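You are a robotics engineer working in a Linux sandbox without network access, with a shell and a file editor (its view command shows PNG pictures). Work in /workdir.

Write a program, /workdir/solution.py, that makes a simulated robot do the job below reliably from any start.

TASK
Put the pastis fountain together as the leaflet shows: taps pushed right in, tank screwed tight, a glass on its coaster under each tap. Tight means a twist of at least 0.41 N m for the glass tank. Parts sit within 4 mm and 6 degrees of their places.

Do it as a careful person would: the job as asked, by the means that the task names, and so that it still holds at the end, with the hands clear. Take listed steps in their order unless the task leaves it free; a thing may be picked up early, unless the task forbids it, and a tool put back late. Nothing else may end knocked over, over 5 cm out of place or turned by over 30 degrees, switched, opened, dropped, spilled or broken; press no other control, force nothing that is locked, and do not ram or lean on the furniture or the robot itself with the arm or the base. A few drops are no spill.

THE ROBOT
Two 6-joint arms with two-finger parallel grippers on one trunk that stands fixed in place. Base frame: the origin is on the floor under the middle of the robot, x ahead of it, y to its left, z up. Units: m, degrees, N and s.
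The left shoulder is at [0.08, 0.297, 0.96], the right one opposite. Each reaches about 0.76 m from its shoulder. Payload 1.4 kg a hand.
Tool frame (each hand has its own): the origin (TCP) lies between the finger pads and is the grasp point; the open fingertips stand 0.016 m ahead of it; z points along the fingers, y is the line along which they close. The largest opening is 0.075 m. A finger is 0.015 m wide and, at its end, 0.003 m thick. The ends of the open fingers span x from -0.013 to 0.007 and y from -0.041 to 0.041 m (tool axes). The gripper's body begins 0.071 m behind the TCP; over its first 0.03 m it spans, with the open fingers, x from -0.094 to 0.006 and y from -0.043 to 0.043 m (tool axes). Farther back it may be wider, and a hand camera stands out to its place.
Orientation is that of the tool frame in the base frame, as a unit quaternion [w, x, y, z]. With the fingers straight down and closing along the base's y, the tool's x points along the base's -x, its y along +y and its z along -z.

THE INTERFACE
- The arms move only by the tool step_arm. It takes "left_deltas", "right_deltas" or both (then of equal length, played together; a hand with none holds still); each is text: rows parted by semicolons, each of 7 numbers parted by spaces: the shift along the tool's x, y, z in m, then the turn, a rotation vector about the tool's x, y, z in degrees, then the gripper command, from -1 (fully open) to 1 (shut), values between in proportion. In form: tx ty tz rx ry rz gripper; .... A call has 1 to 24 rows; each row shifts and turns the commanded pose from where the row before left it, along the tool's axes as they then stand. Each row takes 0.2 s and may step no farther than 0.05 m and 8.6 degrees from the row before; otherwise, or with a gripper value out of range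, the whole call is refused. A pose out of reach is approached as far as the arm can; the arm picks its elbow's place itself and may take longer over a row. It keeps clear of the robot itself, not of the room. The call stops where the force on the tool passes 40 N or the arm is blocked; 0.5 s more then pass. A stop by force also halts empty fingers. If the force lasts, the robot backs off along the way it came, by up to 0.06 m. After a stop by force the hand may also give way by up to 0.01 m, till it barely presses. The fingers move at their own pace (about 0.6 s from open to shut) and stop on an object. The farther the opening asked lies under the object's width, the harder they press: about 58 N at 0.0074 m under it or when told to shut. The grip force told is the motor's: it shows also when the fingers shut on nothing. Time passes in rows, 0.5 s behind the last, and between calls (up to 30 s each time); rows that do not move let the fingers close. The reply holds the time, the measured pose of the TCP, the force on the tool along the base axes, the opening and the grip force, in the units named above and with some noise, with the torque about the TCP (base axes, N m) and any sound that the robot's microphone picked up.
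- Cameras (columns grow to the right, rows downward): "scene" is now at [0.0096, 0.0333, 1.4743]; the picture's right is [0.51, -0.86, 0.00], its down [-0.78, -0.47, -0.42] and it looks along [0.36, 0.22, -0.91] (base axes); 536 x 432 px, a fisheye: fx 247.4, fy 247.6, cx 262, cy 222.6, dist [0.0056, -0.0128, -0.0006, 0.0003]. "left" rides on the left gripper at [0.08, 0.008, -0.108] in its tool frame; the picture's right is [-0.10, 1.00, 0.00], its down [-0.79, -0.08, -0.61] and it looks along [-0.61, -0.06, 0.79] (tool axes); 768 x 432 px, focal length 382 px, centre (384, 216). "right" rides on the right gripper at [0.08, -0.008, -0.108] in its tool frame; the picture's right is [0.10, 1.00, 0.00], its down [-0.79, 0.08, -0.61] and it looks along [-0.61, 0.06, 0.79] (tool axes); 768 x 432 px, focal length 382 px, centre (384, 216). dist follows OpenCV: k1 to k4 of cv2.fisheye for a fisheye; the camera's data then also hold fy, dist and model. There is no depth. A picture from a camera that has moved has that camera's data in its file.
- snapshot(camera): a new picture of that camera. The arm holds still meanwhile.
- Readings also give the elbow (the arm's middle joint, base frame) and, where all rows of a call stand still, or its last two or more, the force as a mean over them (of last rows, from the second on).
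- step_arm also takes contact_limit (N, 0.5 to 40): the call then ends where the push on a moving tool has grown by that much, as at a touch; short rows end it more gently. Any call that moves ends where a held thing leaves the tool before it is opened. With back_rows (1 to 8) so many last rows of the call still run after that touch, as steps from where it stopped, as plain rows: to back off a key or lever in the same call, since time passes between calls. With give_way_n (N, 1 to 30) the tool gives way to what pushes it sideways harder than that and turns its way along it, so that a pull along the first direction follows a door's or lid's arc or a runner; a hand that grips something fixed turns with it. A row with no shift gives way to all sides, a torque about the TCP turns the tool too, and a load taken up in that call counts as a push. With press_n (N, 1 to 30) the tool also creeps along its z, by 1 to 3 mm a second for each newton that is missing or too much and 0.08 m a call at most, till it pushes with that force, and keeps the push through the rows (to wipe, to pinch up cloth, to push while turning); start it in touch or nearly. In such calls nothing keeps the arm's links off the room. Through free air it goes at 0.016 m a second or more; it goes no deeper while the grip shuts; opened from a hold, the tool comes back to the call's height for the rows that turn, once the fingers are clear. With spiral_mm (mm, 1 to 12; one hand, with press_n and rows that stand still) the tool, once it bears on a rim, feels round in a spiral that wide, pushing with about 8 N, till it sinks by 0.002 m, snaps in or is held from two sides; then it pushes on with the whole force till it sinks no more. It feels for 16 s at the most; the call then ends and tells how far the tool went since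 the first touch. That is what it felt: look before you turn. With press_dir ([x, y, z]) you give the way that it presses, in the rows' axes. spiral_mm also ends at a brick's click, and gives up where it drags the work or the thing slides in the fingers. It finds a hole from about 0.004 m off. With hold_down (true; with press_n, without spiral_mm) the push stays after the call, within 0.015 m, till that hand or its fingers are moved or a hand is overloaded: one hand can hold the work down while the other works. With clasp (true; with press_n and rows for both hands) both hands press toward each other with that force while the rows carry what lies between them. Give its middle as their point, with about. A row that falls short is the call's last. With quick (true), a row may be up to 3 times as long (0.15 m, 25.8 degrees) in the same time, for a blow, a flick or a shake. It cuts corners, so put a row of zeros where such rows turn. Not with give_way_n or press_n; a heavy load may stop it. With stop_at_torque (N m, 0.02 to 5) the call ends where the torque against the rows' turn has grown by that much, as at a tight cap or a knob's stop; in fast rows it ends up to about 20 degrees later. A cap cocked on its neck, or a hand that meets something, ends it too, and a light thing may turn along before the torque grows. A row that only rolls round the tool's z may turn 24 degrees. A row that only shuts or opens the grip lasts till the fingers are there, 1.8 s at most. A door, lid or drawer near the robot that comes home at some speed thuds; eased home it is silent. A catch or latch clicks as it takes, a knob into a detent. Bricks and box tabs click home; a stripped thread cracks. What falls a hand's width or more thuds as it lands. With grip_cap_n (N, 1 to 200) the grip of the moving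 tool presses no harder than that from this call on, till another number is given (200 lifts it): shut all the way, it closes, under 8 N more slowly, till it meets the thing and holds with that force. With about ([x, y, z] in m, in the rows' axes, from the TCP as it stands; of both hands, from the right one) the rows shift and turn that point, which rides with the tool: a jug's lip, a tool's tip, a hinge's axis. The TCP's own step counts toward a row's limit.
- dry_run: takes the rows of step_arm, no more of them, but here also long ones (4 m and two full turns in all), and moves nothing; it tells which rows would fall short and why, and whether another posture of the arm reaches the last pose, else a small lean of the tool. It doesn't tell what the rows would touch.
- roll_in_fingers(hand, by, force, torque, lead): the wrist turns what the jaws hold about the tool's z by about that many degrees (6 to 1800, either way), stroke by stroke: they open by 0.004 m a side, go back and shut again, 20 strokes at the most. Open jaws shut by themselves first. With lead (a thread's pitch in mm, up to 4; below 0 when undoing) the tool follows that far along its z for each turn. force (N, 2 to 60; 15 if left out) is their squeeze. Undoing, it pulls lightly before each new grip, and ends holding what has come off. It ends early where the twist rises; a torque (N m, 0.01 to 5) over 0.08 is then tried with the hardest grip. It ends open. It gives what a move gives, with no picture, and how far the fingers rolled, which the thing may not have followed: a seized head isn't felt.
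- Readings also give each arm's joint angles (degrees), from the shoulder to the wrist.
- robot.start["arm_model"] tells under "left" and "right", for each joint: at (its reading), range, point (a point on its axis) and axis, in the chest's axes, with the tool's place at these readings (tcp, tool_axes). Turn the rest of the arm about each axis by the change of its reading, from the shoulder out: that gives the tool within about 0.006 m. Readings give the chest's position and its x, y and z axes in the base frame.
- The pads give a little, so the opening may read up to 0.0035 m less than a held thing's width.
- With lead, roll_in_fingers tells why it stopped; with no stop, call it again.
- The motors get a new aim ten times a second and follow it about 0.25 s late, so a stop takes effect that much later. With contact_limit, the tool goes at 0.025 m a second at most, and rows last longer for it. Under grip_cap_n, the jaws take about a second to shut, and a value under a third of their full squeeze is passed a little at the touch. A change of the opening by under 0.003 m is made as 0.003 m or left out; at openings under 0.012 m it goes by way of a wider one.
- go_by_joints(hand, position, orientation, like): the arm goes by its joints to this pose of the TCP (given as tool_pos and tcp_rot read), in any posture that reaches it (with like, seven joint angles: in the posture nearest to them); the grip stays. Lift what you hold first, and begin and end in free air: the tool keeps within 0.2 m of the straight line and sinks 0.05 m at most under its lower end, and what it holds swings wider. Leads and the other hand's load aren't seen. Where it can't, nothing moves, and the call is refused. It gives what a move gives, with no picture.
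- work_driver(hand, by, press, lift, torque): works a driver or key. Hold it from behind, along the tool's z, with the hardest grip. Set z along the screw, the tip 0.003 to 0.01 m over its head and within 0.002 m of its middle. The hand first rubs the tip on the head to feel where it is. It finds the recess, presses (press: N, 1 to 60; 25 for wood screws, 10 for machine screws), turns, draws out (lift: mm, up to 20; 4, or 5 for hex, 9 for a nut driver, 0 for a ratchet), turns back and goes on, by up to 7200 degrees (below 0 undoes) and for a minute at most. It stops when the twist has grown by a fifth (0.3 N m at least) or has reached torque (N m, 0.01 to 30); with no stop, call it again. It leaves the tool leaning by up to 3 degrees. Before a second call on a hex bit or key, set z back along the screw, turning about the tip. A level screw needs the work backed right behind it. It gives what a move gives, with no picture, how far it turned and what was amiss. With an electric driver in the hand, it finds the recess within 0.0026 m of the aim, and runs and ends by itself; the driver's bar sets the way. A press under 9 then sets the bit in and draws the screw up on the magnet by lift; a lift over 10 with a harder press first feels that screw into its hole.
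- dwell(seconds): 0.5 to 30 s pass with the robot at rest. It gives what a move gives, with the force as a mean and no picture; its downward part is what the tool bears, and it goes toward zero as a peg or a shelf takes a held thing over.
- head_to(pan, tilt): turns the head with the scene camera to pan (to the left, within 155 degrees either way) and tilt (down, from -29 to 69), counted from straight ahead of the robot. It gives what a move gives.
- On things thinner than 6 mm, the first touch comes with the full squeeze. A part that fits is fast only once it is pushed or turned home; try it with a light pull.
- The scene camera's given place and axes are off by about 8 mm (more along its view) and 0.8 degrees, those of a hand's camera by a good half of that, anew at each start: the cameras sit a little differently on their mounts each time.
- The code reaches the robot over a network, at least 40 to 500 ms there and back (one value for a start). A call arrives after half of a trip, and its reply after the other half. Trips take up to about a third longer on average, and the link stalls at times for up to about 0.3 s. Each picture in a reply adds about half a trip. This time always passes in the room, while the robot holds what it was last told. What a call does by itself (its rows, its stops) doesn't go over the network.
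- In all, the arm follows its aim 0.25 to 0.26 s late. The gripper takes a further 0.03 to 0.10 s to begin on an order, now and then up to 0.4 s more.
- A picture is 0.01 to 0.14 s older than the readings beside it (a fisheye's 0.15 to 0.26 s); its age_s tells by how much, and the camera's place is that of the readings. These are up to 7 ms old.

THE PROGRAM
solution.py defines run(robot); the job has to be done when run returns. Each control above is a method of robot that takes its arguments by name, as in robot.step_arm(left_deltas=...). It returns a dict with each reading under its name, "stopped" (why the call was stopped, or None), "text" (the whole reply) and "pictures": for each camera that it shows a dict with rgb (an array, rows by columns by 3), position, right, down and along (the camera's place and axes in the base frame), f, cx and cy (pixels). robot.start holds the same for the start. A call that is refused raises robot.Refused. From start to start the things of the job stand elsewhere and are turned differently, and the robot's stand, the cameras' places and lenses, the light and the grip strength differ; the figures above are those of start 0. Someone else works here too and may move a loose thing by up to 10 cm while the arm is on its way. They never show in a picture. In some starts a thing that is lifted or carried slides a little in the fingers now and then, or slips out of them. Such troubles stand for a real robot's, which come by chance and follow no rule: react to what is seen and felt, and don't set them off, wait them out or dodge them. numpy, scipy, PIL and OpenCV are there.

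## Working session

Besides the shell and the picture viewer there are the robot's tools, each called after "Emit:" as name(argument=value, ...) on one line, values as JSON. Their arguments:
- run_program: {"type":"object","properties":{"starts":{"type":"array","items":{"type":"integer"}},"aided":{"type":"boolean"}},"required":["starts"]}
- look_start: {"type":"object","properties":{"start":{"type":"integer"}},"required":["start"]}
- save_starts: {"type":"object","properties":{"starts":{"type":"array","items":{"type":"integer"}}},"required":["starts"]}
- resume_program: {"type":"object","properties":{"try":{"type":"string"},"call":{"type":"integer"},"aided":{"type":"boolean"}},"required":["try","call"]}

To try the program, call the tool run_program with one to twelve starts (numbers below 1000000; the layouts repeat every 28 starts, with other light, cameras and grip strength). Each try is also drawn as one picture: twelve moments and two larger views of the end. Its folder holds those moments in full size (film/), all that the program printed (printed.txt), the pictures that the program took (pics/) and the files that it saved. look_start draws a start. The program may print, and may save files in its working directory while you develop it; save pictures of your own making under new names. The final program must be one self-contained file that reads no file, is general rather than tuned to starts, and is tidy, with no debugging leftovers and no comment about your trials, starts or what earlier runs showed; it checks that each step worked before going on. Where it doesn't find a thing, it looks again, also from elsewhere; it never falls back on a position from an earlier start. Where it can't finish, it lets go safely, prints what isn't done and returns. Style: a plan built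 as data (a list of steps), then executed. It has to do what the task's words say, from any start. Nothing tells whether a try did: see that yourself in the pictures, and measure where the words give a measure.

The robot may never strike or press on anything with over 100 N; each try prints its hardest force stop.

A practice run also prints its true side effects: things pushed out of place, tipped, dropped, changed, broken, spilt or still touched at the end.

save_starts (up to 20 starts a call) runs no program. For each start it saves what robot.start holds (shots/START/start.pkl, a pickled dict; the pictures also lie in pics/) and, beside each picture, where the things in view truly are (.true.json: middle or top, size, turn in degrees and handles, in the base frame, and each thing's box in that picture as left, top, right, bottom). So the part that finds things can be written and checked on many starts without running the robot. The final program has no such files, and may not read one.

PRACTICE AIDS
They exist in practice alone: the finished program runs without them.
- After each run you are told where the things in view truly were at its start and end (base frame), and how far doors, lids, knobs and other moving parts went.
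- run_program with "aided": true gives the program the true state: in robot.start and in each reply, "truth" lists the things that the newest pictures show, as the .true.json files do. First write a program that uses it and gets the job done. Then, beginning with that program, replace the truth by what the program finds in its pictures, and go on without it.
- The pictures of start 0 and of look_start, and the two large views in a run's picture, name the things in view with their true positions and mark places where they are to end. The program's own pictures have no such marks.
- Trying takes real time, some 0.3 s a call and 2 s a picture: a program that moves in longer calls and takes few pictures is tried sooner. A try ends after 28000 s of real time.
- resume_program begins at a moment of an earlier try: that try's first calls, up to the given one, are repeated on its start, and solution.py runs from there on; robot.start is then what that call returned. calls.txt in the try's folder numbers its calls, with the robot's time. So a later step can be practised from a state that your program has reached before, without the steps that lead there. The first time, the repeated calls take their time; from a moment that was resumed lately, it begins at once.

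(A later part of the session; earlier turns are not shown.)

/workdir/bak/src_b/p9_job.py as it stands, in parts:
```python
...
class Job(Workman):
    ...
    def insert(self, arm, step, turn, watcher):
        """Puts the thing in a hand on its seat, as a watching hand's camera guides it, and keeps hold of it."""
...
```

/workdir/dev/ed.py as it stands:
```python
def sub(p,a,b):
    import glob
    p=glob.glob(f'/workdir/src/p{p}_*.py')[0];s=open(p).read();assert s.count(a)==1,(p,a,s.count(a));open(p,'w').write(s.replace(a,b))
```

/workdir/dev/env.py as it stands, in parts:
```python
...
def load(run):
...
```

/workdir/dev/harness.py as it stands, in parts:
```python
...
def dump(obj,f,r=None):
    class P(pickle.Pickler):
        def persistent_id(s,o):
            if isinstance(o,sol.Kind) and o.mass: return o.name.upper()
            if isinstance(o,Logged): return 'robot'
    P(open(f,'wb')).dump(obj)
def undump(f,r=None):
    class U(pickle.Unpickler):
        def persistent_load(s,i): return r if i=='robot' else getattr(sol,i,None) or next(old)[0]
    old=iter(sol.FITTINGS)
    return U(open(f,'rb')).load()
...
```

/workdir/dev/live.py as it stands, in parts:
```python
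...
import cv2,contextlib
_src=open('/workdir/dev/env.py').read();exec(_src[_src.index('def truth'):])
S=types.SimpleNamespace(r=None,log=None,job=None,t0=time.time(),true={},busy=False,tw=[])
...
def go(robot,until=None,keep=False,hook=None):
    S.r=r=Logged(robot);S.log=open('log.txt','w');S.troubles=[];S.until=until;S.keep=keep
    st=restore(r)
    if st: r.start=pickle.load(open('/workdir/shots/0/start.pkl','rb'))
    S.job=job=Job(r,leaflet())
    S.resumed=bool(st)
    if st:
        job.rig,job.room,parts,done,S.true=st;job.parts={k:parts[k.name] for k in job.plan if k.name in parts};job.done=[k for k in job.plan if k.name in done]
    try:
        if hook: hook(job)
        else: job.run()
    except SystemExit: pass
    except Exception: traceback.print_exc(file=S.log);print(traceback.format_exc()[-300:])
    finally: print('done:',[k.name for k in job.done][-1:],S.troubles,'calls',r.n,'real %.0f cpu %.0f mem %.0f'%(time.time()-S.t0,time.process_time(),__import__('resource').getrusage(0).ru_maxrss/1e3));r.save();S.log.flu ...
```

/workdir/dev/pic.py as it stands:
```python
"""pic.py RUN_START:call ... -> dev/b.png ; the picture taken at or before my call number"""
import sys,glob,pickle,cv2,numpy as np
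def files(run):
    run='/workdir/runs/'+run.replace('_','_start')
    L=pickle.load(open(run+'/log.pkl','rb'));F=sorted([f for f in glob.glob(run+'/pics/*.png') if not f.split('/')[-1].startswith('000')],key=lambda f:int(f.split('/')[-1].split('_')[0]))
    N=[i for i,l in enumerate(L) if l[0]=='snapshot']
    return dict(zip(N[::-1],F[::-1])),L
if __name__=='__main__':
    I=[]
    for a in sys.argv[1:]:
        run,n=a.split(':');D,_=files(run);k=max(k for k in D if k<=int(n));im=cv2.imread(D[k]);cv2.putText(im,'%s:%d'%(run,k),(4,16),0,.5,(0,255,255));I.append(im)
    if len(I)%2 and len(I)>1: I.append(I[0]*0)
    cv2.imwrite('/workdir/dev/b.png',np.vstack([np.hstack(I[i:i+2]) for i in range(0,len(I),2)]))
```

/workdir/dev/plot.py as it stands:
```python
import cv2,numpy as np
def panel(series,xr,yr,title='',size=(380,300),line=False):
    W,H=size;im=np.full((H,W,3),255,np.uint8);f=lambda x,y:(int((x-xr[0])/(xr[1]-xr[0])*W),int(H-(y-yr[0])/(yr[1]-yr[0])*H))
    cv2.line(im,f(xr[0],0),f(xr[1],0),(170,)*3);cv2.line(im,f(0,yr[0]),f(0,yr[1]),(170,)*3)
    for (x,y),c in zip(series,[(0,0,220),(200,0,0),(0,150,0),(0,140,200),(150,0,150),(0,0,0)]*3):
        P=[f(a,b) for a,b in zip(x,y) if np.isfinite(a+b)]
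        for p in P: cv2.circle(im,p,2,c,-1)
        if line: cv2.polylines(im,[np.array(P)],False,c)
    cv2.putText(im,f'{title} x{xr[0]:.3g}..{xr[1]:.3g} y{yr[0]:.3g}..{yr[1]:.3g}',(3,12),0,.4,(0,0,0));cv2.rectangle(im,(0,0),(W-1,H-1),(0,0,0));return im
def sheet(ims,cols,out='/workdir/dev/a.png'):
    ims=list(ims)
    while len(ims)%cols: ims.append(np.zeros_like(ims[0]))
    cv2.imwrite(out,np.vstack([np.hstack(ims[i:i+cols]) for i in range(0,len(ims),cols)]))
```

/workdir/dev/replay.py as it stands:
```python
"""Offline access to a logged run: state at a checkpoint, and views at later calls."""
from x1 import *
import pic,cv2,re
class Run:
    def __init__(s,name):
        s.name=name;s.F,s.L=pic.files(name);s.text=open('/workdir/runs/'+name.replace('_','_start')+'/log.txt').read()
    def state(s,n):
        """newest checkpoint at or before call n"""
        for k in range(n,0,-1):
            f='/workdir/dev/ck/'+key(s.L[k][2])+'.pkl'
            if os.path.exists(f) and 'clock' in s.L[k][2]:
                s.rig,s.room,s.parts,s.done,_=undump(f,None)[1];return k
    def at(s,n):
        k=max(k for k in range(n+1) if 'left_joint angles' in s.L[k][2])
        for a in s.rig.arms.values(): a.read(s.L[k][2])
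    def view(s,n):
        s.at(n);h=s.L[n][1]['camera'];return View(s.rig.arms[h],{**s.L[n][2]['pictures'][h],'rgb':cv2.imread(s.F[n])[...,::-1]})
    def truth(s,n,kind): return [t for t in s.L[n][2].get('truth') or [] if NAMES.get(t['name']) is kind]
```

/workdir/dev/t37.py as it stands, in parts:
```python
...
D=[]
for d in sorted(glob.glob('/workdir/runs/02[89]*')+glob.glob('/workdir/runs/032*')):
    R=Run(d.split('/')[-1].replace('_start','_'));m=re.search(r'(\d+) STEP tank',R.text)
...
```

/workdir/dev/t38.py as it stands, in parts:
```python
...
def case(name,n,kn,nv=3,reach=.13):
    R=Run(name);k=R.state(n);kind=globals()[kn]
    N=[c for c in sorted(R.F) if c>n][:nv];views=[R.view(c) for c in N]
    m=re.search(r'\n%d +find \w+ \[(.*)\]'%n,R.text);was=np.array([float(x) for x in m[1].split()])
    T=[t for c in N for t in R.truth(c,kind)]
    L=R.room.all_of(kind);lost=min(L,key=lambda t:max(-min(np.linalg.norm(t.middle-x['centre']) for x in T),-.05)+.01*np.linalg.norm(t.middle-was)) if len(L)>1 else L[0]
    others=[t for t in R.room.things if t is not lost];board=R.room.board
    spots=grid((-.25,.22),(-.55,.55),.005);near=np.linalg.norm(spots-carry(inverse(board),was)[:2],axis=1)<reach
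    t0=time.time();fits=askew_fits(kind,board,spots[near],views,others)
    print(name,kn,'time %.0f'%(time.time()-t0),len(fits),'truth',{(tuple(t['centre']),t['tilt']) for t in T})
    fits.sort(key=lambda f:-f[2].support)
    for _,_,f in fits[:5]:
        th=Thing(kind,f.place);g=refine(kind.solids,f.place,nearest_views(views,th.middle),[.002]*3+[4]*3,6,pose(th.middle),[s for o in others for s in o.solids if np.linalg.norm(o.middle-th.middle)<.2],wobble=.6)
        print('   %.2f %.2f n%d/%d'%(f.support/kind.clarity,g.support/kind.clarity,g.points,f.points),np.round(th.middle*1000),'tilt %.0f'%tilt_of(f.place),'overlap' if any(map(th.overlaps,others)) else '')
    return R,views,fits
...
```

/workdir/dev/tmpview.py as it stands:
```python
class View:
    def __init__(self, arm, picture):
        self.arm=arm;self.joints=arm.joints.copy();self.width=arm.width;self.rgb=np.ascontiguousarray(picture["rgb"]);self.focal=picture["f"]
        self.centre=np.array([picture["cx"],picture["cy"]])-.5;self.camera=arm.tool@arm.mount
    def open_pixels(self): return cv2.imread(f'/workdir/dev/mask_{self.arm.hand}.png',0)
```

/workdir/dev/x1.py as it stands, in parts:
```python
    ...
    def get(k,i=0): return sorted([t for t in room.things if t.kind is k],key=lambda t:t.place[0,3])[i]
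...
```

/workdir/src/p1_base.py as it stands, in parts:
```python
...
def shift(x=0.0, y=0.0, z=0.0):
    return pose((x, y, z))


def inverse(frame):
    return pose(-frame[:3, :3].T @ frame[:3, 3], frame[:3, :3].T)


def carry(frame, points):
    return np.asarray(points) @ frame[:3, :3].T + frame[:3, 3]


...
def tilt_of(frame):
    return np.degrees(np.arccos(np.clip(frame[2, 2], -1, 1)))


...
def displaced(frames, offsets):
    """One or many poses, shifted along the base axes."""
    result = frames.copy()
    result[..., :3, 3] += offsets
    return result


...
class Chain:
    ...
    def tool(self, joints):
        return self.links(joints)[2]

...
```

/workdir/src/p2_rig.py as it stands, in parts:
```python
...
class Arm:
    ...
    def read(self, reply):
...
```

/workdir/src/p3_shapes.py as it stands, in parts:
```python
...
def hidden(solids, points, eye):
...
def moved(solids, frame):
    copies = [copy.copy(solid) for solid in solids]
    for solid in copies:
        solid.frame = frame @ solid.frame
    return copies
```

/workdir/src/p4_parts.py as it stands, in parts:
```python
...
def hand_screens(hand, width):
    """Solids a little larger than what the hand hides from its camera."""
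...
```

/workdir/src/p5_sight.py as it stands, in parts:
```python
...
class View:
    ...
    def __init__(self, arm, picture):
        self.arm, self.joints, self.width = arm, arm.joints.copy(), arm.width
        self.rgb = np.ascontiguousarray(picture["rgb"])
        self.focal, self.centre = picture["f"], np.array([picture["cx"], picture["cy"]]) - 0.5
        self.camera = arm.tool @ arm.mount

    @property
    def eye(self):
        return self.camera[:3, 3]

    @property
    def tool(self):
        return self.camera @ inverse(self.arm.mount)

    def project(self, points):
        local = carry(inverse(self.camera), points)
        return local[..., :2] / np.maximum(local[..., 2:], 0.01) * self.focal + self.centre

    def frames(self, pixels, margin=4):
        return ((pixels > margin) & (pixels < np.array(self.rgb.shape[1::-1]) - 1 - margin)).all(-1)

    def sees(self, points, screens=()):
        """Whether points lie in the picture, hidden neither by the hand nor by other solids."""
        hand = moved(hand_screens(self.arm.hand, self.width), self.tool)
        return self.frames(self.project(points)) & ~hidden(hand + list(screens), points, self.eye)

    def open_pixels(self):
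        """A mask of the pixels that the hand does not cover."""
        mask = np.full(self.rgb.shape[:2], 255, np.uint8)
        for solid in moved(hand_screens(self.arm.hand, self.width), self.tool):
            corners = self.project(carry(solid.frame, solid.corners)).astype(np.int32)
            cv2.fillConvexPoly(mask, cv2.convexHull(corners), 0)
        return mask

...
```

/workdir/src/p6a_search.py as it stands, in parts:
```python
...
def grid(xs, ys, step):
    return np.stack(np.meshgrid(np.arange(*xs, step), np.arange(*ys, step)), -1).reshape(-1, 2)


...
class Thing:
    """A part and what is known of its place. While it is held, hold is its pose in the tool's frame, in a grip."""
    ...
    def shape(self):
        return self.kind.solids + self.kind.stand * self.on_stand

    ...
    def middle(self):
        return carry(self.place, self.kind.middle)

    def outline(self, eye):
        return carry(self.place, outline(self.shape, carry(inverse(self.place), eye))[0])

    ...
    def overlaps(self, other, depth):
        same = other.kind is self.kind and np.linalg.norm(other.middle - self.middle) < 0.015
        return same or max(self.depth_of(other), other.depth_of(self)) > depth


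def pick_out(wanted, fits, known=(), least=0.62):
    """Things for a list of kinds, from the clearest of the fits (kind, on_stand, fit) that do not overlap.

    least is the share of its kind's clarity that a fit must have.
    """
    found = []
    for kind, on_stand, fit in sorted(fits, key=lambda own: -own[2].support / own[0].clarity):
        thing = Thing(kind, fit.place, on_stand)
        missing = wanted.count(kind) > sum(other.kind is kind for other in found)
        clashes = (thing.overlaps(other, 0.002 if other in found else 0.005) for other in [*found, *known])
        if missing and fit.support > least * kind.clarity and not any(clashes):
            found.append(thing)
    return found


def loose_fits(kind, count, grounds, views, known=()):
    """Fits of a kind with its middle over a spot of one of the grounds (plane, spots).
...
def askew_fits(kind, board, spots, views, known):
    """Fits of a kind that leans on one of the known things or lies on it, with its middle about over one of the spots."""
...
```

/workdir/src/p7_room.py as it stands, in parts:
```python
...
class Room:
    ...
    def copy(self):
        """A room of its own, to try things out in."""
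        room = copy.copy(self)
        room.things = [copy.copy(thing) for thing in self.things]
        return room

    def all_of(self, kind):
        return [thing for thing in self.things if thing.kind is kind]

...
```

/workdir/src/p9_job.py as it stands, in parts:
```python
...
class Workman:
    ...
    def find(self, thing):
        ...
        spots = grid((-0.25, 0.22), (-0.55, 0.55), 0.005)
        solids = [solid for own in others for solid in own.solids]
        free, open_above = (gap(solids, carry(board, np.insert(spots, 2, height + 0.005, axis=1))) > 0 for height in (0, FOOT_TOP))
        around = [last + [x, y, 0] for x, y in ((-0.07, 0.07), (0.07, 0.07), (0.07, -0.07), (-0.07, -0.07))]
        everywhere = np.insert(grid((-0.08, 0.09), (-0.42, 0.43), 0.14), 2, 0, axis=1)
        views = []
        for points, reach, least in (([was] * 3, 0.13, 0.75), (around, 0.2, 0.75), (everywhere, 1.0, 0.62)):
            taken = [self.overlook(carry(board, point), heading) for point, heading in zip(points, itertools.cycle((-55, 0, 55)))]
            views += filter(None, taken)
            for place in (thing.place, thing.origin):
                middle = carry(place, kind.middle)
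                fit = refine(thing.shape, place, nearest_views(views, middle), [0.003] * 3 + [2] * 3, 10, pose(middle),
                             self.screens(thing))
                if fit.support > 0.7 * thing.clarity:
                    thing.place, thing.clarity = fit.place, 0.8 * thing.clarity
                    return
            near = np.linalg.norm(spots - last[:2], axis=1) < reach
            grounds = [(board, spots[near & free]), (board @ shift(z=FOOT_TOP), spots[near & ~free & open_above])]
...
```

```bash
cd /workdir/dev; cat > mkck.py <<'E'
"""mkck.py RUN call KIND step : checkpoint at a slip"""
from replay import *
name,n,kn,stepname=sys.argv[1],int(sys.argv[2]),sys.argv[3],sys.argv[4]
R=Run(name);k=R.state(n);kind=globals()[kn];R.at(n)
full=undump('/workdir/dev/ck/'+key(R.L[k][2])+'.pkl',None)[1]
m=re.search(r'take \w+ (\w+) grip \d lean \S+ \[(.*)\]',R.text[R.text.index('\n%d STEP'%k):]);hand=m[1];org=np.array([float(x) for x in m[2].split()])
was=np.array([float(x) for x in re.search(r'find \w+ \[(.*)\]',R.text[R.text.index('\n%d STEP'%k):])[1].split()])
t=min(R.room.all_of(kind),key=lambda t:np.linalg.norm(t.middle-org));t.origin=t.place;t.place=displaced(t.place,was-t.middle);t.on_stand=False
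for a in R.rig.arms.values(): a.aim,a.sag=a.told.tool(a.joints),np.zeros(6)
R.rig.arms[hand].opening=0;R.parts[stepname]=t;t.is_lost=True
class Fake(Logged):
    def __init__(s): pass
R.rig.robot=Fake()
dump((n,(R.rig,R.room,R.parts,R.done,full[4])),'/workdir/dev/ck/'+key(R.L[n][2])+'.pkl');print(k,hand,org,was)
E
python3 mkck.py 032_213 122 GLASS "first glass"; python3 mkck.py 032_220 213 TAP "first tap"
python3 - <<'E'
s=open('/workdir/dev/live.py').read()
s=s.replace("job.done=[k for k in job.plan if k.name in done]","job.done=[k for k in job.plan if k.name in done];job.lost=[t for t in job.room.things if t.__dict__.pop('is_lost',0)]")
open('/workdir/dev/live.py','w').write(s)
E
cat > /workdir/solution.py <<'E'
import sys;sys.path.insert(0,'/workdir/dev')
import live
def run(robot): live.go(robot, until='second glass' if robot.start['clock']<300 else 'second tap')
E
sed -n 122p ../runs/032_start213/calls.txt; sed -n 213p ../runs/032_start220/calls.txt
```

```text
112 left [0.53 0.01 0.78] [0.57 0.11 0.83]
207 left [ 0.47 -0.11  0.77] [ 0.48 -0.11  0.8 ]
122 204.7 s step_arm
213 381.2 s step_arm
```

Emit:
resume_program(try="032_start213", call=122, aided=true)

```text
start 213: the program ran to its end; ended at 402 s after 74 calls; force stops 0; side effects: none; picture: runs/034_start213/film.png
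truly, at the start (base frame, m): fountain foot middle [0.495, 0.115, 0.811], turned -2.0 degrees; blue coaster middle [0.422, 0.345, 0.749], turned -70.0 degrees; blue coaster middle [0.415, -0.005, 0.749], turned 132.0 degrees; pastis glass middle [0.515, 0.301, 0.779], turned 73.0 degrees; pastis glass middle [0.533, 0.006, 0.779], turned -90.0 degrees; tap block middle [0.395, 0.493, 0.762], turned 175.0 degrees; little tap middle [0.433, -0.097, 0.771], turned -90.0 degrees; little tap middle [0.513, -0.097, 0.771], turned -90.0 degrees; rubber seal middle [0.431, 0.548, 0.754], turned -90.0 degrees; ice sieve middle [0.554, -0.239, 0.763], turned 127.0 degrees; fountain lid middle [0.423, -0.265, 0.759], turned -176.0 degrees; glass tank middle [0.529, 0.441, 0.792], turned 101.0 degrees; yellow parts board middle [0.547, 0.188, 0.749], turned -90.0 degrees
truly, at the end (base frame, m): fountain foot middle [0.495, 0.115, 0.811], turned -2.0 degrees; blue coaster middle [0.43, 0.124, 0.769], turned -103.0 degrees; blue coaster middle [0.567, 0.112, 0.767], turned 143.0 degrees; pastis glass middle [0.568, 0.113, 0.801], turned 51.0 degrees; pastis glass middle [0.61, -0.032, 0.767], turned 4.0 degrees; tap block middle [0.395, 0.493, 0.762], turned 175.0 degrees; little tap middle [0.433, -0.097, 0.771], turned -90.0 degrees; little tap middle [0.513, -0.097, 0.771], turned -90.0 degrees; rubber seal middle [0.431, 0.548, 0.754], turned -90.0 degrees; ice sieve middle [0.554, -0.239, 0.763], turned 127.0 degrees; fountain lid middle [0.423, -0.265, 0.759], turned -176.0 degrees; glass tank middle [0.529, 0.441, 0.792], turned 101.0 degrees
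Stopped because the glass cannot be put down as it is held.
Not done: second glass, tap block, first tap, second tap, seal, tank, sieve, lid
done: ['first glass'] ['second glass: the glass cannot be put in its place as it is held', 'second glass: the glass cannot be put down as it is held', 'second glass: the glass cannot be put down as it is held', 'second glass: the glass cannot be put down as it is held', 'second glass: the glass cannot be put down as it is held', 'second glass: the glass cannot be put down as it is held'] calls 196 real 518 cpu 80 mem 290
```

Emit:
resume_program(try="032_start220", call=213, aided=true)

```text
start 220: the program ran to its end; ended at 536 s after 77 calls; force stops 0; side effects: none; picture: runs/035_start220/film.png
truly, at the start (base frame, m): fountain foot middle [0.508, 0.194, 0.811], turned 7.0 degrees; blue coaster middle [0.404, 0.316, 0.749], turned 132.0 degrees; blue coaster middle [0.361, 0.058, 0.749], turned 31.0 degrees; pastis glass middle [0.515, 0.413, 0.779], turned 122.0 degrees; pastis glass middle [0.501, 0.068, 0.779], turned -176.0 degrees; tap block middle [0.398, 0.406, 0.762], turned 111.0 degrees; little tap middle [0.395, -0.106, 0.771], turned -90.0 degrees; little tap middle [0.475, -0.106, 0.771], turned -90.0 degrees; rubber seal middle [0.399, 0.539, 0.754], turned -90.0 degrees; ice sieve middle [0.501, -0.192, 0.763], turned 118.0 degrees; fountain lid middle [0.347, -0.273, 0.759], turned -90.0 degrees; glass tank middle [0.505, 0.515, 0.792], turned -1.0 degrees; yellow parts board middle [0.512, 0.179, 0.749], turned -90.0 degrees
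truly, at the end (base frame, m): fountain foot middle [0.508, 0.194, 0.811], turned 7.0 degrees; blue coaster middle [0.437, 0.184, 0.767], turned 110.0 degrees; blue coaster middle [0.579, 0.204, 0.767], turned 61.0 degrees; pastis glass middle [0.581, 0.203, 0.801], turned 100.0 degrees; pastis glass middle [0.439, 0.183, 0.801], turned -153.0 degrees; tap block middle [0.508, 0.194, 0.884], turned 9.0 degrees; little tap middle [0.551, 0.201, 0.88], turned 9.0 degrees; little tap middle [0.465, 0.187, 0.88], turned -171.0 degrees; rubber seal middle [0.399, 0.539, 0.754], turned -90.0 degrees; ice sieve middle [0.501, -0.192, 0.763], turned 118.0 degrees; fountain lid middle [0.347, -0.274, 0.759], turned -90.0 degrees; glass tank middle [0.505, 0.515, 0.792], turned -1.0 degrees; yellow parts board middle [0.512, 0.179, 0.749], turned -90.0 degrees; pastis fountain leaflet middle [0.811, 0.146, 0.863], turned -90.0 degrees
done: ['second tap'] [] calls 290 real 744 cpu 33 mem 207
```

```bash
cd /workdir; python3 dev/lg.py 035 | cut -c1-300; python3 dev/lg.py 034_start213 122 200 | sed -E 's/( \| find glass 0\.[0-9]+ n[0-9]+ \[[^]]*\] \[[^]]*\])+/ .../' | cut -c1-420
```

```text
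== start220  | 213 1tap:
   215 find tap [0.477 -0.108 0.802]
   218 ?? truth little tap [0.469, -0.109, 0.766] -93.0 94
   223 found [0.467 -0.110 0.767] tilt 94 [0.469, -0.109, 0.766]
 taL28/2 a5 =0.0/0.8 (1 0 -1) | 257 2tap: taR-9/7 tilt94 a5 =0.6/0.7 (0 0 -1)

122 STEP first glass clock 205 real 194
124 find glass [0.567 0.108 0.834]
127 ?? truth pastis glass [0.57, 0.136, 0.798] -32.0 66
132 find glass 0.09 n867 [1.0 6.1 -5.1] [-0.4 -0.7 0.0] ...
143 find glass 0.08 n1441 [-2.0 3.4 -3.7] [-1.1 0.9 0.0] ... | found [0.422 0.118 0.806] tilt 178 None
146 coaster 0.54 n125 [-3.5 3.9 0.9] [-0.1 -0.6 -0.0]
148 coaster 0.54 n200 [0.5 4.6 0.4] [0.3 0.1 -0.0] | take glass left grip 0 lean 30 [0.511 0.301 0.780] tilt 1
153 glass 0.46 n604 [1.4 -1.2 -0.2] [0 -0.3 0.0]
154 settle 0 [-0.3 1.2 0.1] [-0.1 -0.3 0.2]
155 shut w 53.8 16N
157 held glass 0.50 n585 [0.4 0.3 -0.2] [-0.3 0.4 -0.0]
159 ?? truth pastis glass [0.61, -0.032, 0.767] 5.0 85 | held glass 0.49 n587 [-0.4 0.1 0.3] [0.3 0.1 -0.1] | coaster 0.37 n381 [0.6 1.0 -0.3] [0.0 -0.3 -0.0]
160 stray [-1.7 -1.1 0.0]
161 held glass 0.51 n592 [0 0.1 0.0] [-0.1 0.0 0.0] | coaster 0.40 n480 [0.3 0.6 0.0] [-1.0 -0.2 -2.9] | out 20.3 aside 3.2 turn 0.7 true [-1.0 3.0 20.0] tilt 1/0
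162 stray [-1.4 -0.4 0.0]
163 held glass 0.52 n591 [0.0 0 -0.0] [-0.1 0.1 0.0] | coaster 0.42 n520 [0.4 0.6 -0.0] [-0.4 -0.3 -1.1] | out 16.6 aside 1.9 turn 0.8 true [-1.0 0.0 16.0] tilt 1/0
164 stray [3.7 -1.2 -0.1]
165 held glass 0.53 n591 [0.0 0 -0.0] [0.1 0 -0.0] | coaster 0.39 n515 [-1.1 -0.8 -0.2] [-0.5 -0.2 0.4] | out 14.5 aside 4.9 turn 0.4 true [6.0 0.0 14.0] tilt 0/0
166 stray [-2.7 0.6 0.1]
167 held glass 0.51 n570 [0 0.0 0.0] [0 0.0 0.0] | coaster 0.44 n627 [0.6 -0.3 1.8] [-0.2 -0.3 -0.7] | out 3.8 aside 3.7 turn 0.9 true [-2.0 2.0 3.0] tilt 2/0 | approach 4 [1.1 1.1 -0.0]
171 held glass 0.55 n510 [0.0 0.0 -0.0] [0.1 -0.1 -0.1] | coaster 0.43 n638 [-0.5 0.2 -0.8] [-0.1 -0.2 -0.1] | out 0.7 aside 1.7 turn 0.1 true [1.0 1.0 0.0] tilt 1/0
174 check left | coaster 0.46 n531 [0.2 -0.5 0.4] [0 -0.3 -0.1] | glass 0.50 n595 [-0.9 0.1 -0.0] [-0.2 -0.3 0.0] | out 0.7 aside 1.4 turn 0.7 true [1.0 1.0 0.0] tilt 0/0
175 STEP second glass clock 356 real 442 | out 74.6 aside 6.7 turn 178.1  | take glass right grip 0 lean -116 [0.422 0.118 0.806] tilt 178
179 glass 0.23 n257 [2.6 -3.5 -2.8] [2.5 0.6 -0.0]
182 settle 2 [-0.2 0 0.7] [0 -0.1 0.1]
183 shut w 55.8 17N
185 held glass 0.21 n506 [-3.6 -6.9 -1.4] [-1.0 -0.1 0.2] | TROUBLE Trouble('the glass cannot be put in its place as it is held') fit>fetch>stage>transfer>set_down>turn_for>best_turn | STEP second glass clock 0 real 480 | TROUBLE Trouble('the glass cannot be put down as it is held') fit>fetch>free_hands>set_aside | STEP second glass clock 0 real 480 | TROUBLE Trouble('the glass cannot be put down as it is held') fit>
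```

```bash
cd /workdir/dev; python3 - <<'E'
import pickle
L=pickle.load(open('../runs/034_start213/log.pkl','rb'))
last=None
for i,l in enumerate(L[:40]):
    T=[(t['centre'],t['tilt']) for t in l[2].get('truth') or [] if t['name']=='pastis glass']
    print(122+i,l[0][:4],list(l[1].values())[0] if l[0]=='snapshot' else list(l[1])[:1],l[2].get('left_tool_pos',''),l[2].get('right_tool_pos',''),T if l[0]=='snapshot' else '',l[2].get('sound') or '')
E
grep -n "SPACING =" ../src/*
```

```text
122 star [] [0.5662, 0.1018, 0.8764] [0.2436, -0.5045, 0.9699]  
123 step ['left_deltas'] [0.5662, 0.1017, 0.8768] [0.2436, -0.5045, 0.9699]  
124 step ['left_deltas'] [0.5468, 0.1066, 0.9099] [0.2436, -0.5045, 0.9699]  
125 step ['left_deltas'] [0.4657, 0.2555, 0.9841] [0.2436, -0.5045, 0.9699]  
126 step ['left_deltas'] [0.4643, 0.2555, 0.9839] [0.2436, -0.5045, 0.9699]  
127 snap left   [([0.515, 0.301, 0.779], 0), ([0.57, 0.136, 0.798], 66)] 
128 step ['left_deltas'] [0.3851, 0.0994, 0.9862] [0.2436, -0.5045, 0.9699]  
129 snap left   [([0.515, 0.301, 0.779], 0), ([0.57, 0.136, 0.798], 66)] 
130 step ['left_deltas'] [0.2386, 0.5146, 0.97] [0.2436, -0.5045, 0.9699]  
131 step ['right_deltas'] [0.2383, 0.5145, 0.9702] [0.4449, -0.0663, 0.9277]  
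132 snap right   [([0.515, 0.301, 0.779], 0), ([0.57, 0.136, 0.798], 66)] 
133 step ['right_deltas'] [0.2376, 0.5143, 0.9696] [0.2407, -0.4972, 0.9663]  
134 step ['left_deltas'] [0.422, 0.2856, 0.9339] [0.2404, -0.4972, 0.9666]  
135 snap left   [([0.515, 0.301, 0.779], 0), ([0.57, 0.136, 0.798], 66)] 
136 step ['left_deltas'] [0.4104, 0.1726, 0.9411] [0.2402, -0.4972, 0.9666]  
137 snap left   [([0.515, 0.301, 0.779], 0), ([0.57, 0.136, 0.798], 66)] 
138 step ['left_deltas'] [0.2383, 0.5141, 0.969] [0.2401, -0.4972, 0.9666]  
139 step ['right_deltas'] [0.2381, 0.514, 0.9689] [0.5088, -0.1462, 0.937]  
140 snap right   [([0.515, 0.301, 0.779], 0), ([0.57, 0.136, 0.798], 66)] 
141 step ['right_deltas'] [0.2379, 0.5139, 0.9688] [0.2389, -0.4989, 0.9687]  
142 step ['left_deltas'] [0.4208, 0.1392, 0.9335] [0.2387, -0.4989, 0.9687]  
143 snap left   [([0.515, 0.301, 0.779], 0), ([0.57, 0.136, 0.798], 66)] 
144 step ['left_deltas'] [0.2362, 0.513, 0.9697] [0.2377, -0.4982, 0.9683]  
145 step ['right_deltas'] [0.2347, 0.5129, 0.9688] [0.385, 0.047, 0.8026]  
146 snap right   [([0.515, 0.301, 0.779], 0), ([0.57, 0.136, 0.798], 66)] 
147 step ['right_deltas'] [0.2345, 0.5128, 0.9688] [0.5303, 0.0442, 0.8022]  
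148 snap right   [([0.515, 0.301, 0.779], 0), ([0.57, 0.136, 0.798], 66)] 
149 step ['right_deltas'] [0.2341, 0.5123, 0.9685] [0.4903, -0.3576, 0.8942]  
150 step ['right_deltas'] [0.2339, 0.5123, 0.9685] [0.2402, -0.4978, 0.9679]  
151 step ['left_deltas'] [0.2339, 0.5123, 0.9685] [0.24, -0.4978, 0.9679]  
152 step ['left_deltas'] [0.4881, 0.3012, 0.854] [0.2398, -0.4977, 0.9679]  
153 snap left   [([0.515, 0.301, 0.779], 0), ([0.57, 0.136, 0.798], 66)] 
154 step ['left_deltas'] [0.5134, 0.3011, 0.8206] [0.2397, -0.4977, 0.9678]  
155 step ['left_deltas'] [0.5154, 0.2998, 0.8223] [0.2396, -0.4971, 0.968]  
156 step ['left_deltas'] [0.5147, 0.2997, 0.8512] [0.2395, -0.4971, 0.968]  
157 snap left   [([0.513, 0.301, 0.806], 0), ([0.57, 0.136, 0.798], 66)] 
158 step ['left_deltas'] [0.5668, 0.1107, 0.8767] [0.2394, -0.497, 0.9679]  
159 snap left   [([0.567, 0.119, 0.832], 1), ([0.61, -0.032, 0.767], 85)] 
160 step ['left_deltas'] [0.5666, 0.1087, 0.8649] [0.2393, -0.4969, 0.9679]  
161 snap left   [([0.566, 0.115, 0.821], 1), ([0.61, -0.032, 0.767], 85)] 
../src/p3_shapes.py:5:SPACING = 0.0016  # between the points of an outline
```

```bash
cd /workdir/dev; python3 - <<'E'
from ed import sub
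sub(5,'''        self.camera = arm.tool @ arm.mount

    @property
    def eye''','''        self.camera = arm.tool @ arm.mount
        self.ignored = np.zeros(self.rgb.shape[:2], bool)

    def ignoring(self, solids):
        """The view without the pixels around the outline of solids, lest their edges be taken for another thing's."""
        view, pixels = copy.copy(self), self.project(outline(solids, self.eye)[0])
        view.ignored = self.ignored.copy()
        view.ignored[self.index(pixels)] = True
        view.ignored = ndimage.maximum_filter(view.ignored, 7)
        return view

    def index(self, pixels):
        return tuple(np.clip(pixels[:, ::-1] + 0.5, 0, np.array(self.ignored.shape) - 1).astype(int).T)

    @property
    def eye''')
sub(5,'''        hand = moved(hand_screens(self.arm.hand, self.width), self.tool)
        return self.frames(self.project(points)) & ~hidden(hand + list(screens), points, self.eye)
''','''        hand, pixels = moved(hand_screens(self.arm.hand, self.width), self.tool), self.project(points)
        return self.frames(pixels) & ~self.ignored[self.index(pixels)] & ~hidden(hand + list(screens), points, self.eye)
''')
sub(5,'''        """A mask of the pixels that the hand does not cover."""
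        mask = np.full(self.rgb.shape[:2], 255, np.uint8)
''','''        """A mask of the pixels that are neither ignored nor covered by the hand."""
        mask = np.where(self.ignored, 0, 255).astype(np.uint8)
''')
sub(9,'''            views += filter(None, taken)
''','''            views += [view.ignoring(solids + moved([BOARD], board)) for view in taken if view]
''')
sub('6a','0.002 if other in found else 0.005','0.002 if other in found else 0.008')
E
grep -n "open_pixels\|\.sees(" ../src/*.py | cut -c1-170
cat > t38.py <<'E'
"""offline find on the views of logged searches"""
from replay import *
import glob
def case(R,n,kn,nv=3,reach=.13):
    k=R.state(n);kind=globals()[kn.upper()]
    if k is None: return
    for v in R.rig.arms.values(): v.load=None
    N=[c for c in sorted(R.F) if c>n][:nv];views=[R.view(c) for c in N]
    m=re.search(r'\n%d +find \w+ \[(.*)\]'%n,R.text);was=np.array([float(x) for x in m[1].split()])
    T=[t for c in N for t in R.truth(c,kind)]
    if not T: return
    L=R.room.all_of(kind);lost=min(L,key=lambda t:max(-min(np.linalg.norm(t.middle-x['centre']) for x in T),-.02)+.01*np.linalg.norm(t.middle-was)) if len(L)>1 else L[0]
    others=[t for t in R.room.things if t is not lost];board=R.room.board;lost.on_stand=False
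    solids=[s for o in others for s in o.solids]
    if not os.environ.get('NOMASK'): views=[v.ignoring(solids+moved([BOARD],board)) for v in views]
    spots=grid((-.25,.22),(-.55,.55),.005);near=np.linalg.norm(spots-carry(inverse(board),was)[:2],axis=1)<reach
    free,open_above=(gap(solids,carry(board,np.insert(spots,2,h+.005,axis=1)))>0 for h in (0,FOOT_TOP))
    t0=time.time();fits=loose_fits(kind,1,[(board,spots[near&free]),(board@shift(z=FOOT_TOP),spots[near&~free&open_above])],views,others);nl=len(fits)
    if kind is not FOOT: fits+=askew_fits(kind,board,spots[near],views,others)
    o={}
    for i,(_,_,f) in sorted(enumerate(fits),key=lambda f:-f[1][2].support):
        th=Thing(kind,f.place);true=any(np.linalg.norm(th.middle-t['centre'])<.011 and abs(tilt_of(f.place)-t['tilt'])<12 for t in T);ov=any(th.overlaps(x,.008) for x in others)
        o.setdefault(('true' if true else 'false')+('-ov' if ov else '')+('' if i<nl else '*'),'%.2f/%d/t%.0f'%(f.support/kind.clarity,f.points,tilt_of(f.place)))
    print(R.name,n,kn,'%.0fs'%(time.time()-t0),o,flush=True)
if __name__=='__main__':
  for d in sorted(glob.glob('/workdir/runs/02[89]*')+glob.glob('/workdir/runs/032*')):
    R=Run(d.split('/')[-1].replace('_start','_'));seen=set()
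    if sys.argv[1:] and R.name not in sys.argv[1:]: continue
    for m in re.finditer(r'\n(\d+) +find (\w+) \[',R.text):
        if m[2] not in seen: case(R,int(m[1]),m[2]);seen.add(m[2])
E
OMP_NUM_THREADS=1 python3 t38.py > o1.txt 2>&1 & NOMASK=1 OMP_NUM_THREADS=1 python3 t38.py > o2.txt 2>&1; wait; cat o1.txt; echo; cat o2.txt
```

```text
../src/p5_sight.py:49:    def open_pixels(self):
../src/p5_sight.py:90:        strength[self.open_pixels()[::2, ::2] == 0] = np.nan
../src/p5_sight.py:109:    kept = (view.frames(pixels) if bare else view.sees(points, screens)) & (lengths > 0.3)
../src/p6_calib.py:24:        free = cv2.erode(view.open_pixels(), np.ones((15, 15)))
../src/p6a_search.py:79:    return sorted(seeing, key=lambda view: np.linalg.norm(view.eye - point) + 0.15 * ~view.sees(point[None])[0])[:count]
../src/p9_job.py:76:        if view.sees(points, screens).sum() < 0.8 * view.sees(points).sum():
../src/p9_job.py:99:            costs[index] += sum(6 * (1 - view.sees(thing.outline(view.eye), screens).mean()) for thing in things)
028_120 488 tank 11s {'false*': '1.10/138/t104', 'false-ov*': '0.91/153/t105', 'false': '0.72/357/t89', 'false-ov': '0.67/377/t88'}
028_131 525 lid 5s {'true*': '1.13/247/t1', 'true': '1.13/247/t1', 'false*': '0.79/219/t0', 'false': '0.18/221/t1', 'false-ov*': '0.14/225/t134'}
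028_131 564 tank 10s {'false-ov': '0.66/380/t42', 'false-ov*': '0.64/384/t42', 'false*': '0.54/188/t92'}
028_134 150 foot 5s {'true': '0.95/927/t0', 'false': '0.50/705/t2'}
028_134 196 glass 5s {'true': '0.75/744/t0', 'false-ov*': '0.13/724/t135'}
028_134 574 lid 2s {'true': '0.94/237/t0', 'false': '0.21/292/t1'}
028_141 575 tank 9s {'false-ov*': '1.02/141/t101', 'false-ov': '1.00/143/t101', 'false*': '0.57/331/t39'}
028_151 181 foot 3s {'true': '0.85/1393/t1', 'false': '0.37/1512/t3', 'false-ov': '0.30/1351/t2'}
028_151 503 tank 10s {'false-ov*': '0.78/138/t94', 'false-ov': '0.73/149/t94', 'false*': '0.61/474/t37', 'false': '0.57/507/t37'}
028_151 622 lid 2s {'true': '0.83/260/t25', 'false': '0.24/294/t1'}
029_198 154 glass 8s {'true*': '0.96/662/t2', 'true': '0.95/661/t2', 'false-ov*': '0.69/435/t33', 'false*': '0.66/562/t33', 'false': '0.28/612/t1'}
029_205 571 lid 4s {'true': '1.21/254/t1', 'false*': '0.42/56/t33', 'false-ov*': '0.40/102/t120', 'false': '0.22/213/t2'}
029_211 356 tank 6s {'true': '0.94/854/t1', 'false*': '0.24/1154/t28', 'false': '0.22/758/t1'}
029_212 194 glass 2s {'true': '1.13/1020/t1'}
032_210 80 foot 4s {'true': '1.00/1916/t1', 'false': '0.39/1392/t2'}
032_210 230 glass 7s {'true': '1.24/876/t1', 'true*': '1.24/871/t1', 'false*': '0.69/433/t33', 'false-ov*': '0.55/374/t32'}
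032_210 772 block 10s {'false-ov*': '0.99/50/t149', 'false*': '0.84/76/t105', 'false-ov': '0.62/110/t87', 'false': '0.35/140/t0'}
032_210 783 tank 9s {'false-ov*': '1.15/168/t97', 'false-ov': '0.95/136/t87', 'false*': '0.66/414/t38', 'false': '0.51/144/t87'}
032_213 124 glass 9s {'true*': '1.14/500/t66', 'false*': '1.03/376/t35', 'false-ov*': '0.86/355/t35', 'false-ov': '0.44/429/t81', 'false': '0.31/488/t1'}
032_213 204 foot 3s {'true': '0.93/813/t1', 'false': '0.41/1130/t2'}
032_217 209 block 7s {'true': '0.99/450/t1', 'false*': '0.49/208/t131', 'false': '0.39/462/t1', 'false-ov*': '0.34/193/t141'}
032_220 66 coaster 7s {'true': '1.05/451/t1', 'false*': '0.54/108/t74', 'false': '0.14/407/t2', 'false-ov*': '0.12/119/t79'}
032_220 215 tap 12s {'true*': '0.99/235/t93', 'false*': '0.62/280/t93', 'false': '0.47/254/t83', 'false-ov*': '0.32/188/t137'}

028_120 488 tank 14s {'false*': '0.71/198/t68', 'false-ov*': '0.62/211/t106', 'false': '0.60/463/t89', 'false-ov': '0.47/587/t112'}
028_131 525 lid 5s {'true': '1.00/338/t1', 'true*': '1.00/337/t1', 'false*': '0.72/297/t0', 'false-ov*': '0.23/422/t125', 'false': '0.22/322/t2'}
028_131 564 tank 12s {'false-ov*': '0.53/254/t86', 'false*': '0.53/635/t42', 'false-ov': '0.51/650/t94', 'false': '0.33/937/t109'}
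028_134 150 foot 5s {'true': '0.84/1320/t0', 'false': '0.47/1287/t0'}
028_134 196 glass 9s {'true': '0.76/857/t0', 'false*': '0.33/987/t71', 'false-ov*': '0.30/988/t102', 'false-ov': '0.30/1018/t77'}
028_134 574 lid 2s {'true': '0.96/353/t1', 'false*': '0.25/333/t56', 'false': '0.19/357/t1', 'false-ov*': '0.18/341/t89'}
028_141 575 tank 11s {'false-ov*': '0.83/242/t90', 'false-ov': '0.72/247/t89', 'false*': '0.50/633/t39'}
028_151 181 foot 4s {'true': '0.73/2152/t1', 'false': '0.27/2190/t2'}
028_151 503 tank 14s {'false-ov*': '0.52/661/t37', 'false*': '0.51/645/t37', 'false': '0.38/442/t102', 'false-ov': '0.29/628/t81'}
028_151 622 lid 3s {'true': '0.81/342/t25', 'false*': '0.35/343/t64', 'false': '0.27/340/t1', 'false-ov*': '0.12/361/t76'}
029_198 154 glass 10s {'true': '0.98/881/t2', 'true*': '0.98/881/t1', 'false-ov*': '0.71/905/t142', 'false*': '0.63/643/t35', 'false-ov': '0.42/951/t3', 'false': '0.30/927/t2'}
029_205 571 lid 5s {'true': '1.23/334/t1', 'false*': '0.53/125/t63', 'false-ov*': '0.31/337/t133', 'false': '0.22/286/t1'}
029_211 356 tank 6s {'true': '0.97/957/t1', 'false*': '0.23/1275/t28'}
029_212 194 glass 3s {'true': '1.13/1020/t1', 'false-ov*': '0.32/894/t115', 'false*': '0.23/654/t142'}
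032_210 80 foot 3s {'true': '1.01/1987/t1', 'false': '0.36/1453/t2'}
032_210 230 glass 9s {'true*': '1.29/971/t1', 'true': '1.29/969/t1', 'false-ov*': '0.58/790/t62', 'false*': '0.57/576/t37', 'false-ov': '0.42/855/t2', 'false': '0.21/869/t1'}
032_210 772 block 13s {'false*': '0.81/115/t103', 'false-ov*': '0.56/280/t161', 'false': '0.43/292/t63', 'false-ov': '0.23/388/t1'}
032_210 783 tank 13s {'false-ov*': '0.81/236/t97', 'false*': '0.44/247/t93', 'false-ov': '0.38/650/t84', 'false': '0.30/277/t81'}
032_213 124 glass 12s {'true*': '1.16/849/t66', 'false*': '0.72/649/t35', 'false-ov*': '0.62/875/t147', 'false-ov': '0.48/904/t80', 'false': '0.33/984/t3'}
032_213 204 foot 3s {'true': '0.72/1395/t1', 'false': '0.33/1408/t1'}
032_217 209 block 6s {'true': '0.98/486/t1', 'false*': '0.48/274/t137', 'false': '0.41/495/t1', 'false-ov*': '0.33/288/t112'}
032_220 66 coaster 5s {'true': '1.05/451/t1', 'false*': '0.64/144/t50', 'false-ov*': '0.21/84/t77', 'false': '0.17/568/t1'}
032_220 215 tap 12s {'true-ov*': '0.99/468/t0', 'true*': '0.96/456/t94', 'false*': '0.72/450/t93', 'true-ov': '0.71/468/t0', 'false': '0.70/449/t90', 'false-ov': '0.47/409/t0', 'false-ov*': '0.39/531/t90'}
```

```bash
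cd /workdir/dev; cat > t39.py <<'E'
from replay import *
_src=open('/workdir/dev/env.py').read();exec(_src[_src.index('def truth'):])
import t38
R=Run('032_213');R.state(124);views=[R.view(c) for c in (127,129,132)];board=R.room.board
lost=min(R.room.all_of(GLASS),key=lambda t:t.middle[1]);others=[t for t in R.room.things if t is not lost];solids=[s for o in others for s in o.solids]
views=[v.ignoring(solids+moved([BOARD],board)) for v in views]
spots=grid((-.25,.22),(-.55,.55),.005);near=np.linalg.norm(spots-carry(inverse(board),np.array([.567,.108,.83]))[:2],axis=1)<.13
fits=sorted(askew_fits(GLASS,board,spots[near],views,others),key=lambda f:-f[2].support)
f=[f for _,_,f in fits if abs(tilt_of(f.place)-35)<5][0];print(f.support,carry(f.place,GLASS.middle))
I=[]
for v in views:
    im=v.rgb[...,::-1].copy();im[v.ignored]=im[v.ignored]*.6+[100,0,100]
    for p in v.project(Thing(GLASS,f.place).outline(v.eye)).astype(int): cv2.circle(im,tuple(p),0,(0,255,0))
    I.append(im)
cv2.imwrite('b.png',np.vstack([np.hstack(I[:2]),np.hstack([I[2],I[2]*0])]))
E
OMP_NUM_THREADS=1 python3 t39.py
```

```text
0.3698119775106867 [0.64 0.12 0.77]
```

View /workdir/dev/b.png

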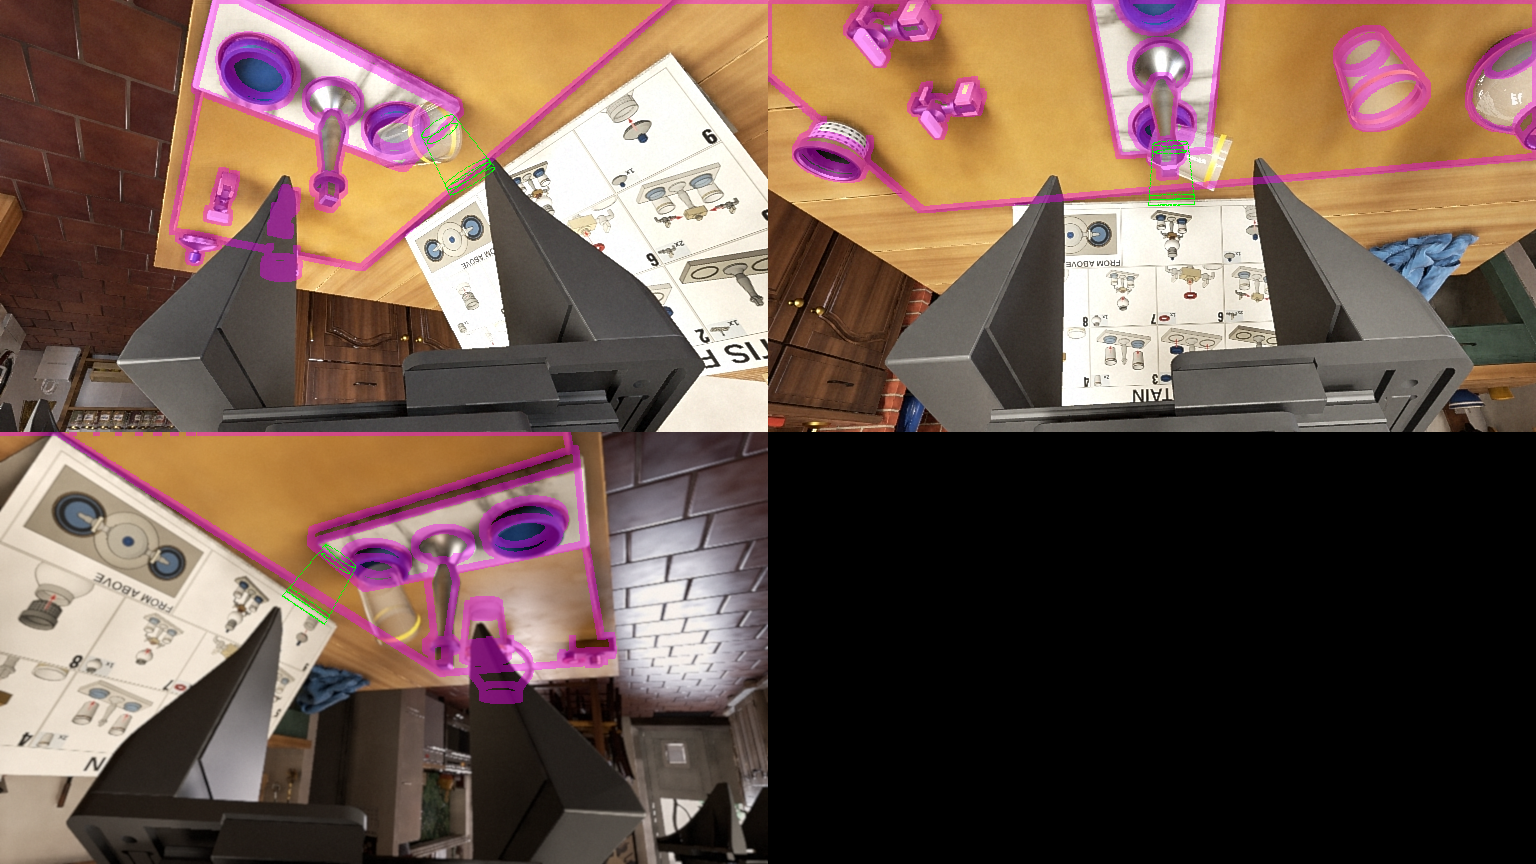

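```bash
cd /workdir; ls; wc -l src/*; ls runs | tail -20; cat solution.py | head -30
```

```text
bak
dev
pics
runs
shots
solution.py
src
start0
   190 src/p1_base.py
   180 src/p2_rig.py
   140 src/p3_shapes.py
   165 src/p4_parts.py
   159 src/p5_sight.py
   141 src/p6_calib.py
   219 src/p6a_search.py
   109 src/p7_room.py
   314 src/p8_holds.py
   720 src/p9_job.py
  2337 total
029_start206
029_start208
029_start210
029_start211
029_start212
030_start208
031_start208
032_start166
032_start198
032_start208
032_start210
032_start213
032_start214
032_start216
032_start217
032_start219
032_start220
033_start210
034_start213
035_start220
import sys;sys.path.insert(0,'/workdir/dev')
import live
def run(robot): live.go(robot, until='second glass' if robot.start['clock']<300 else 'second tap')
```

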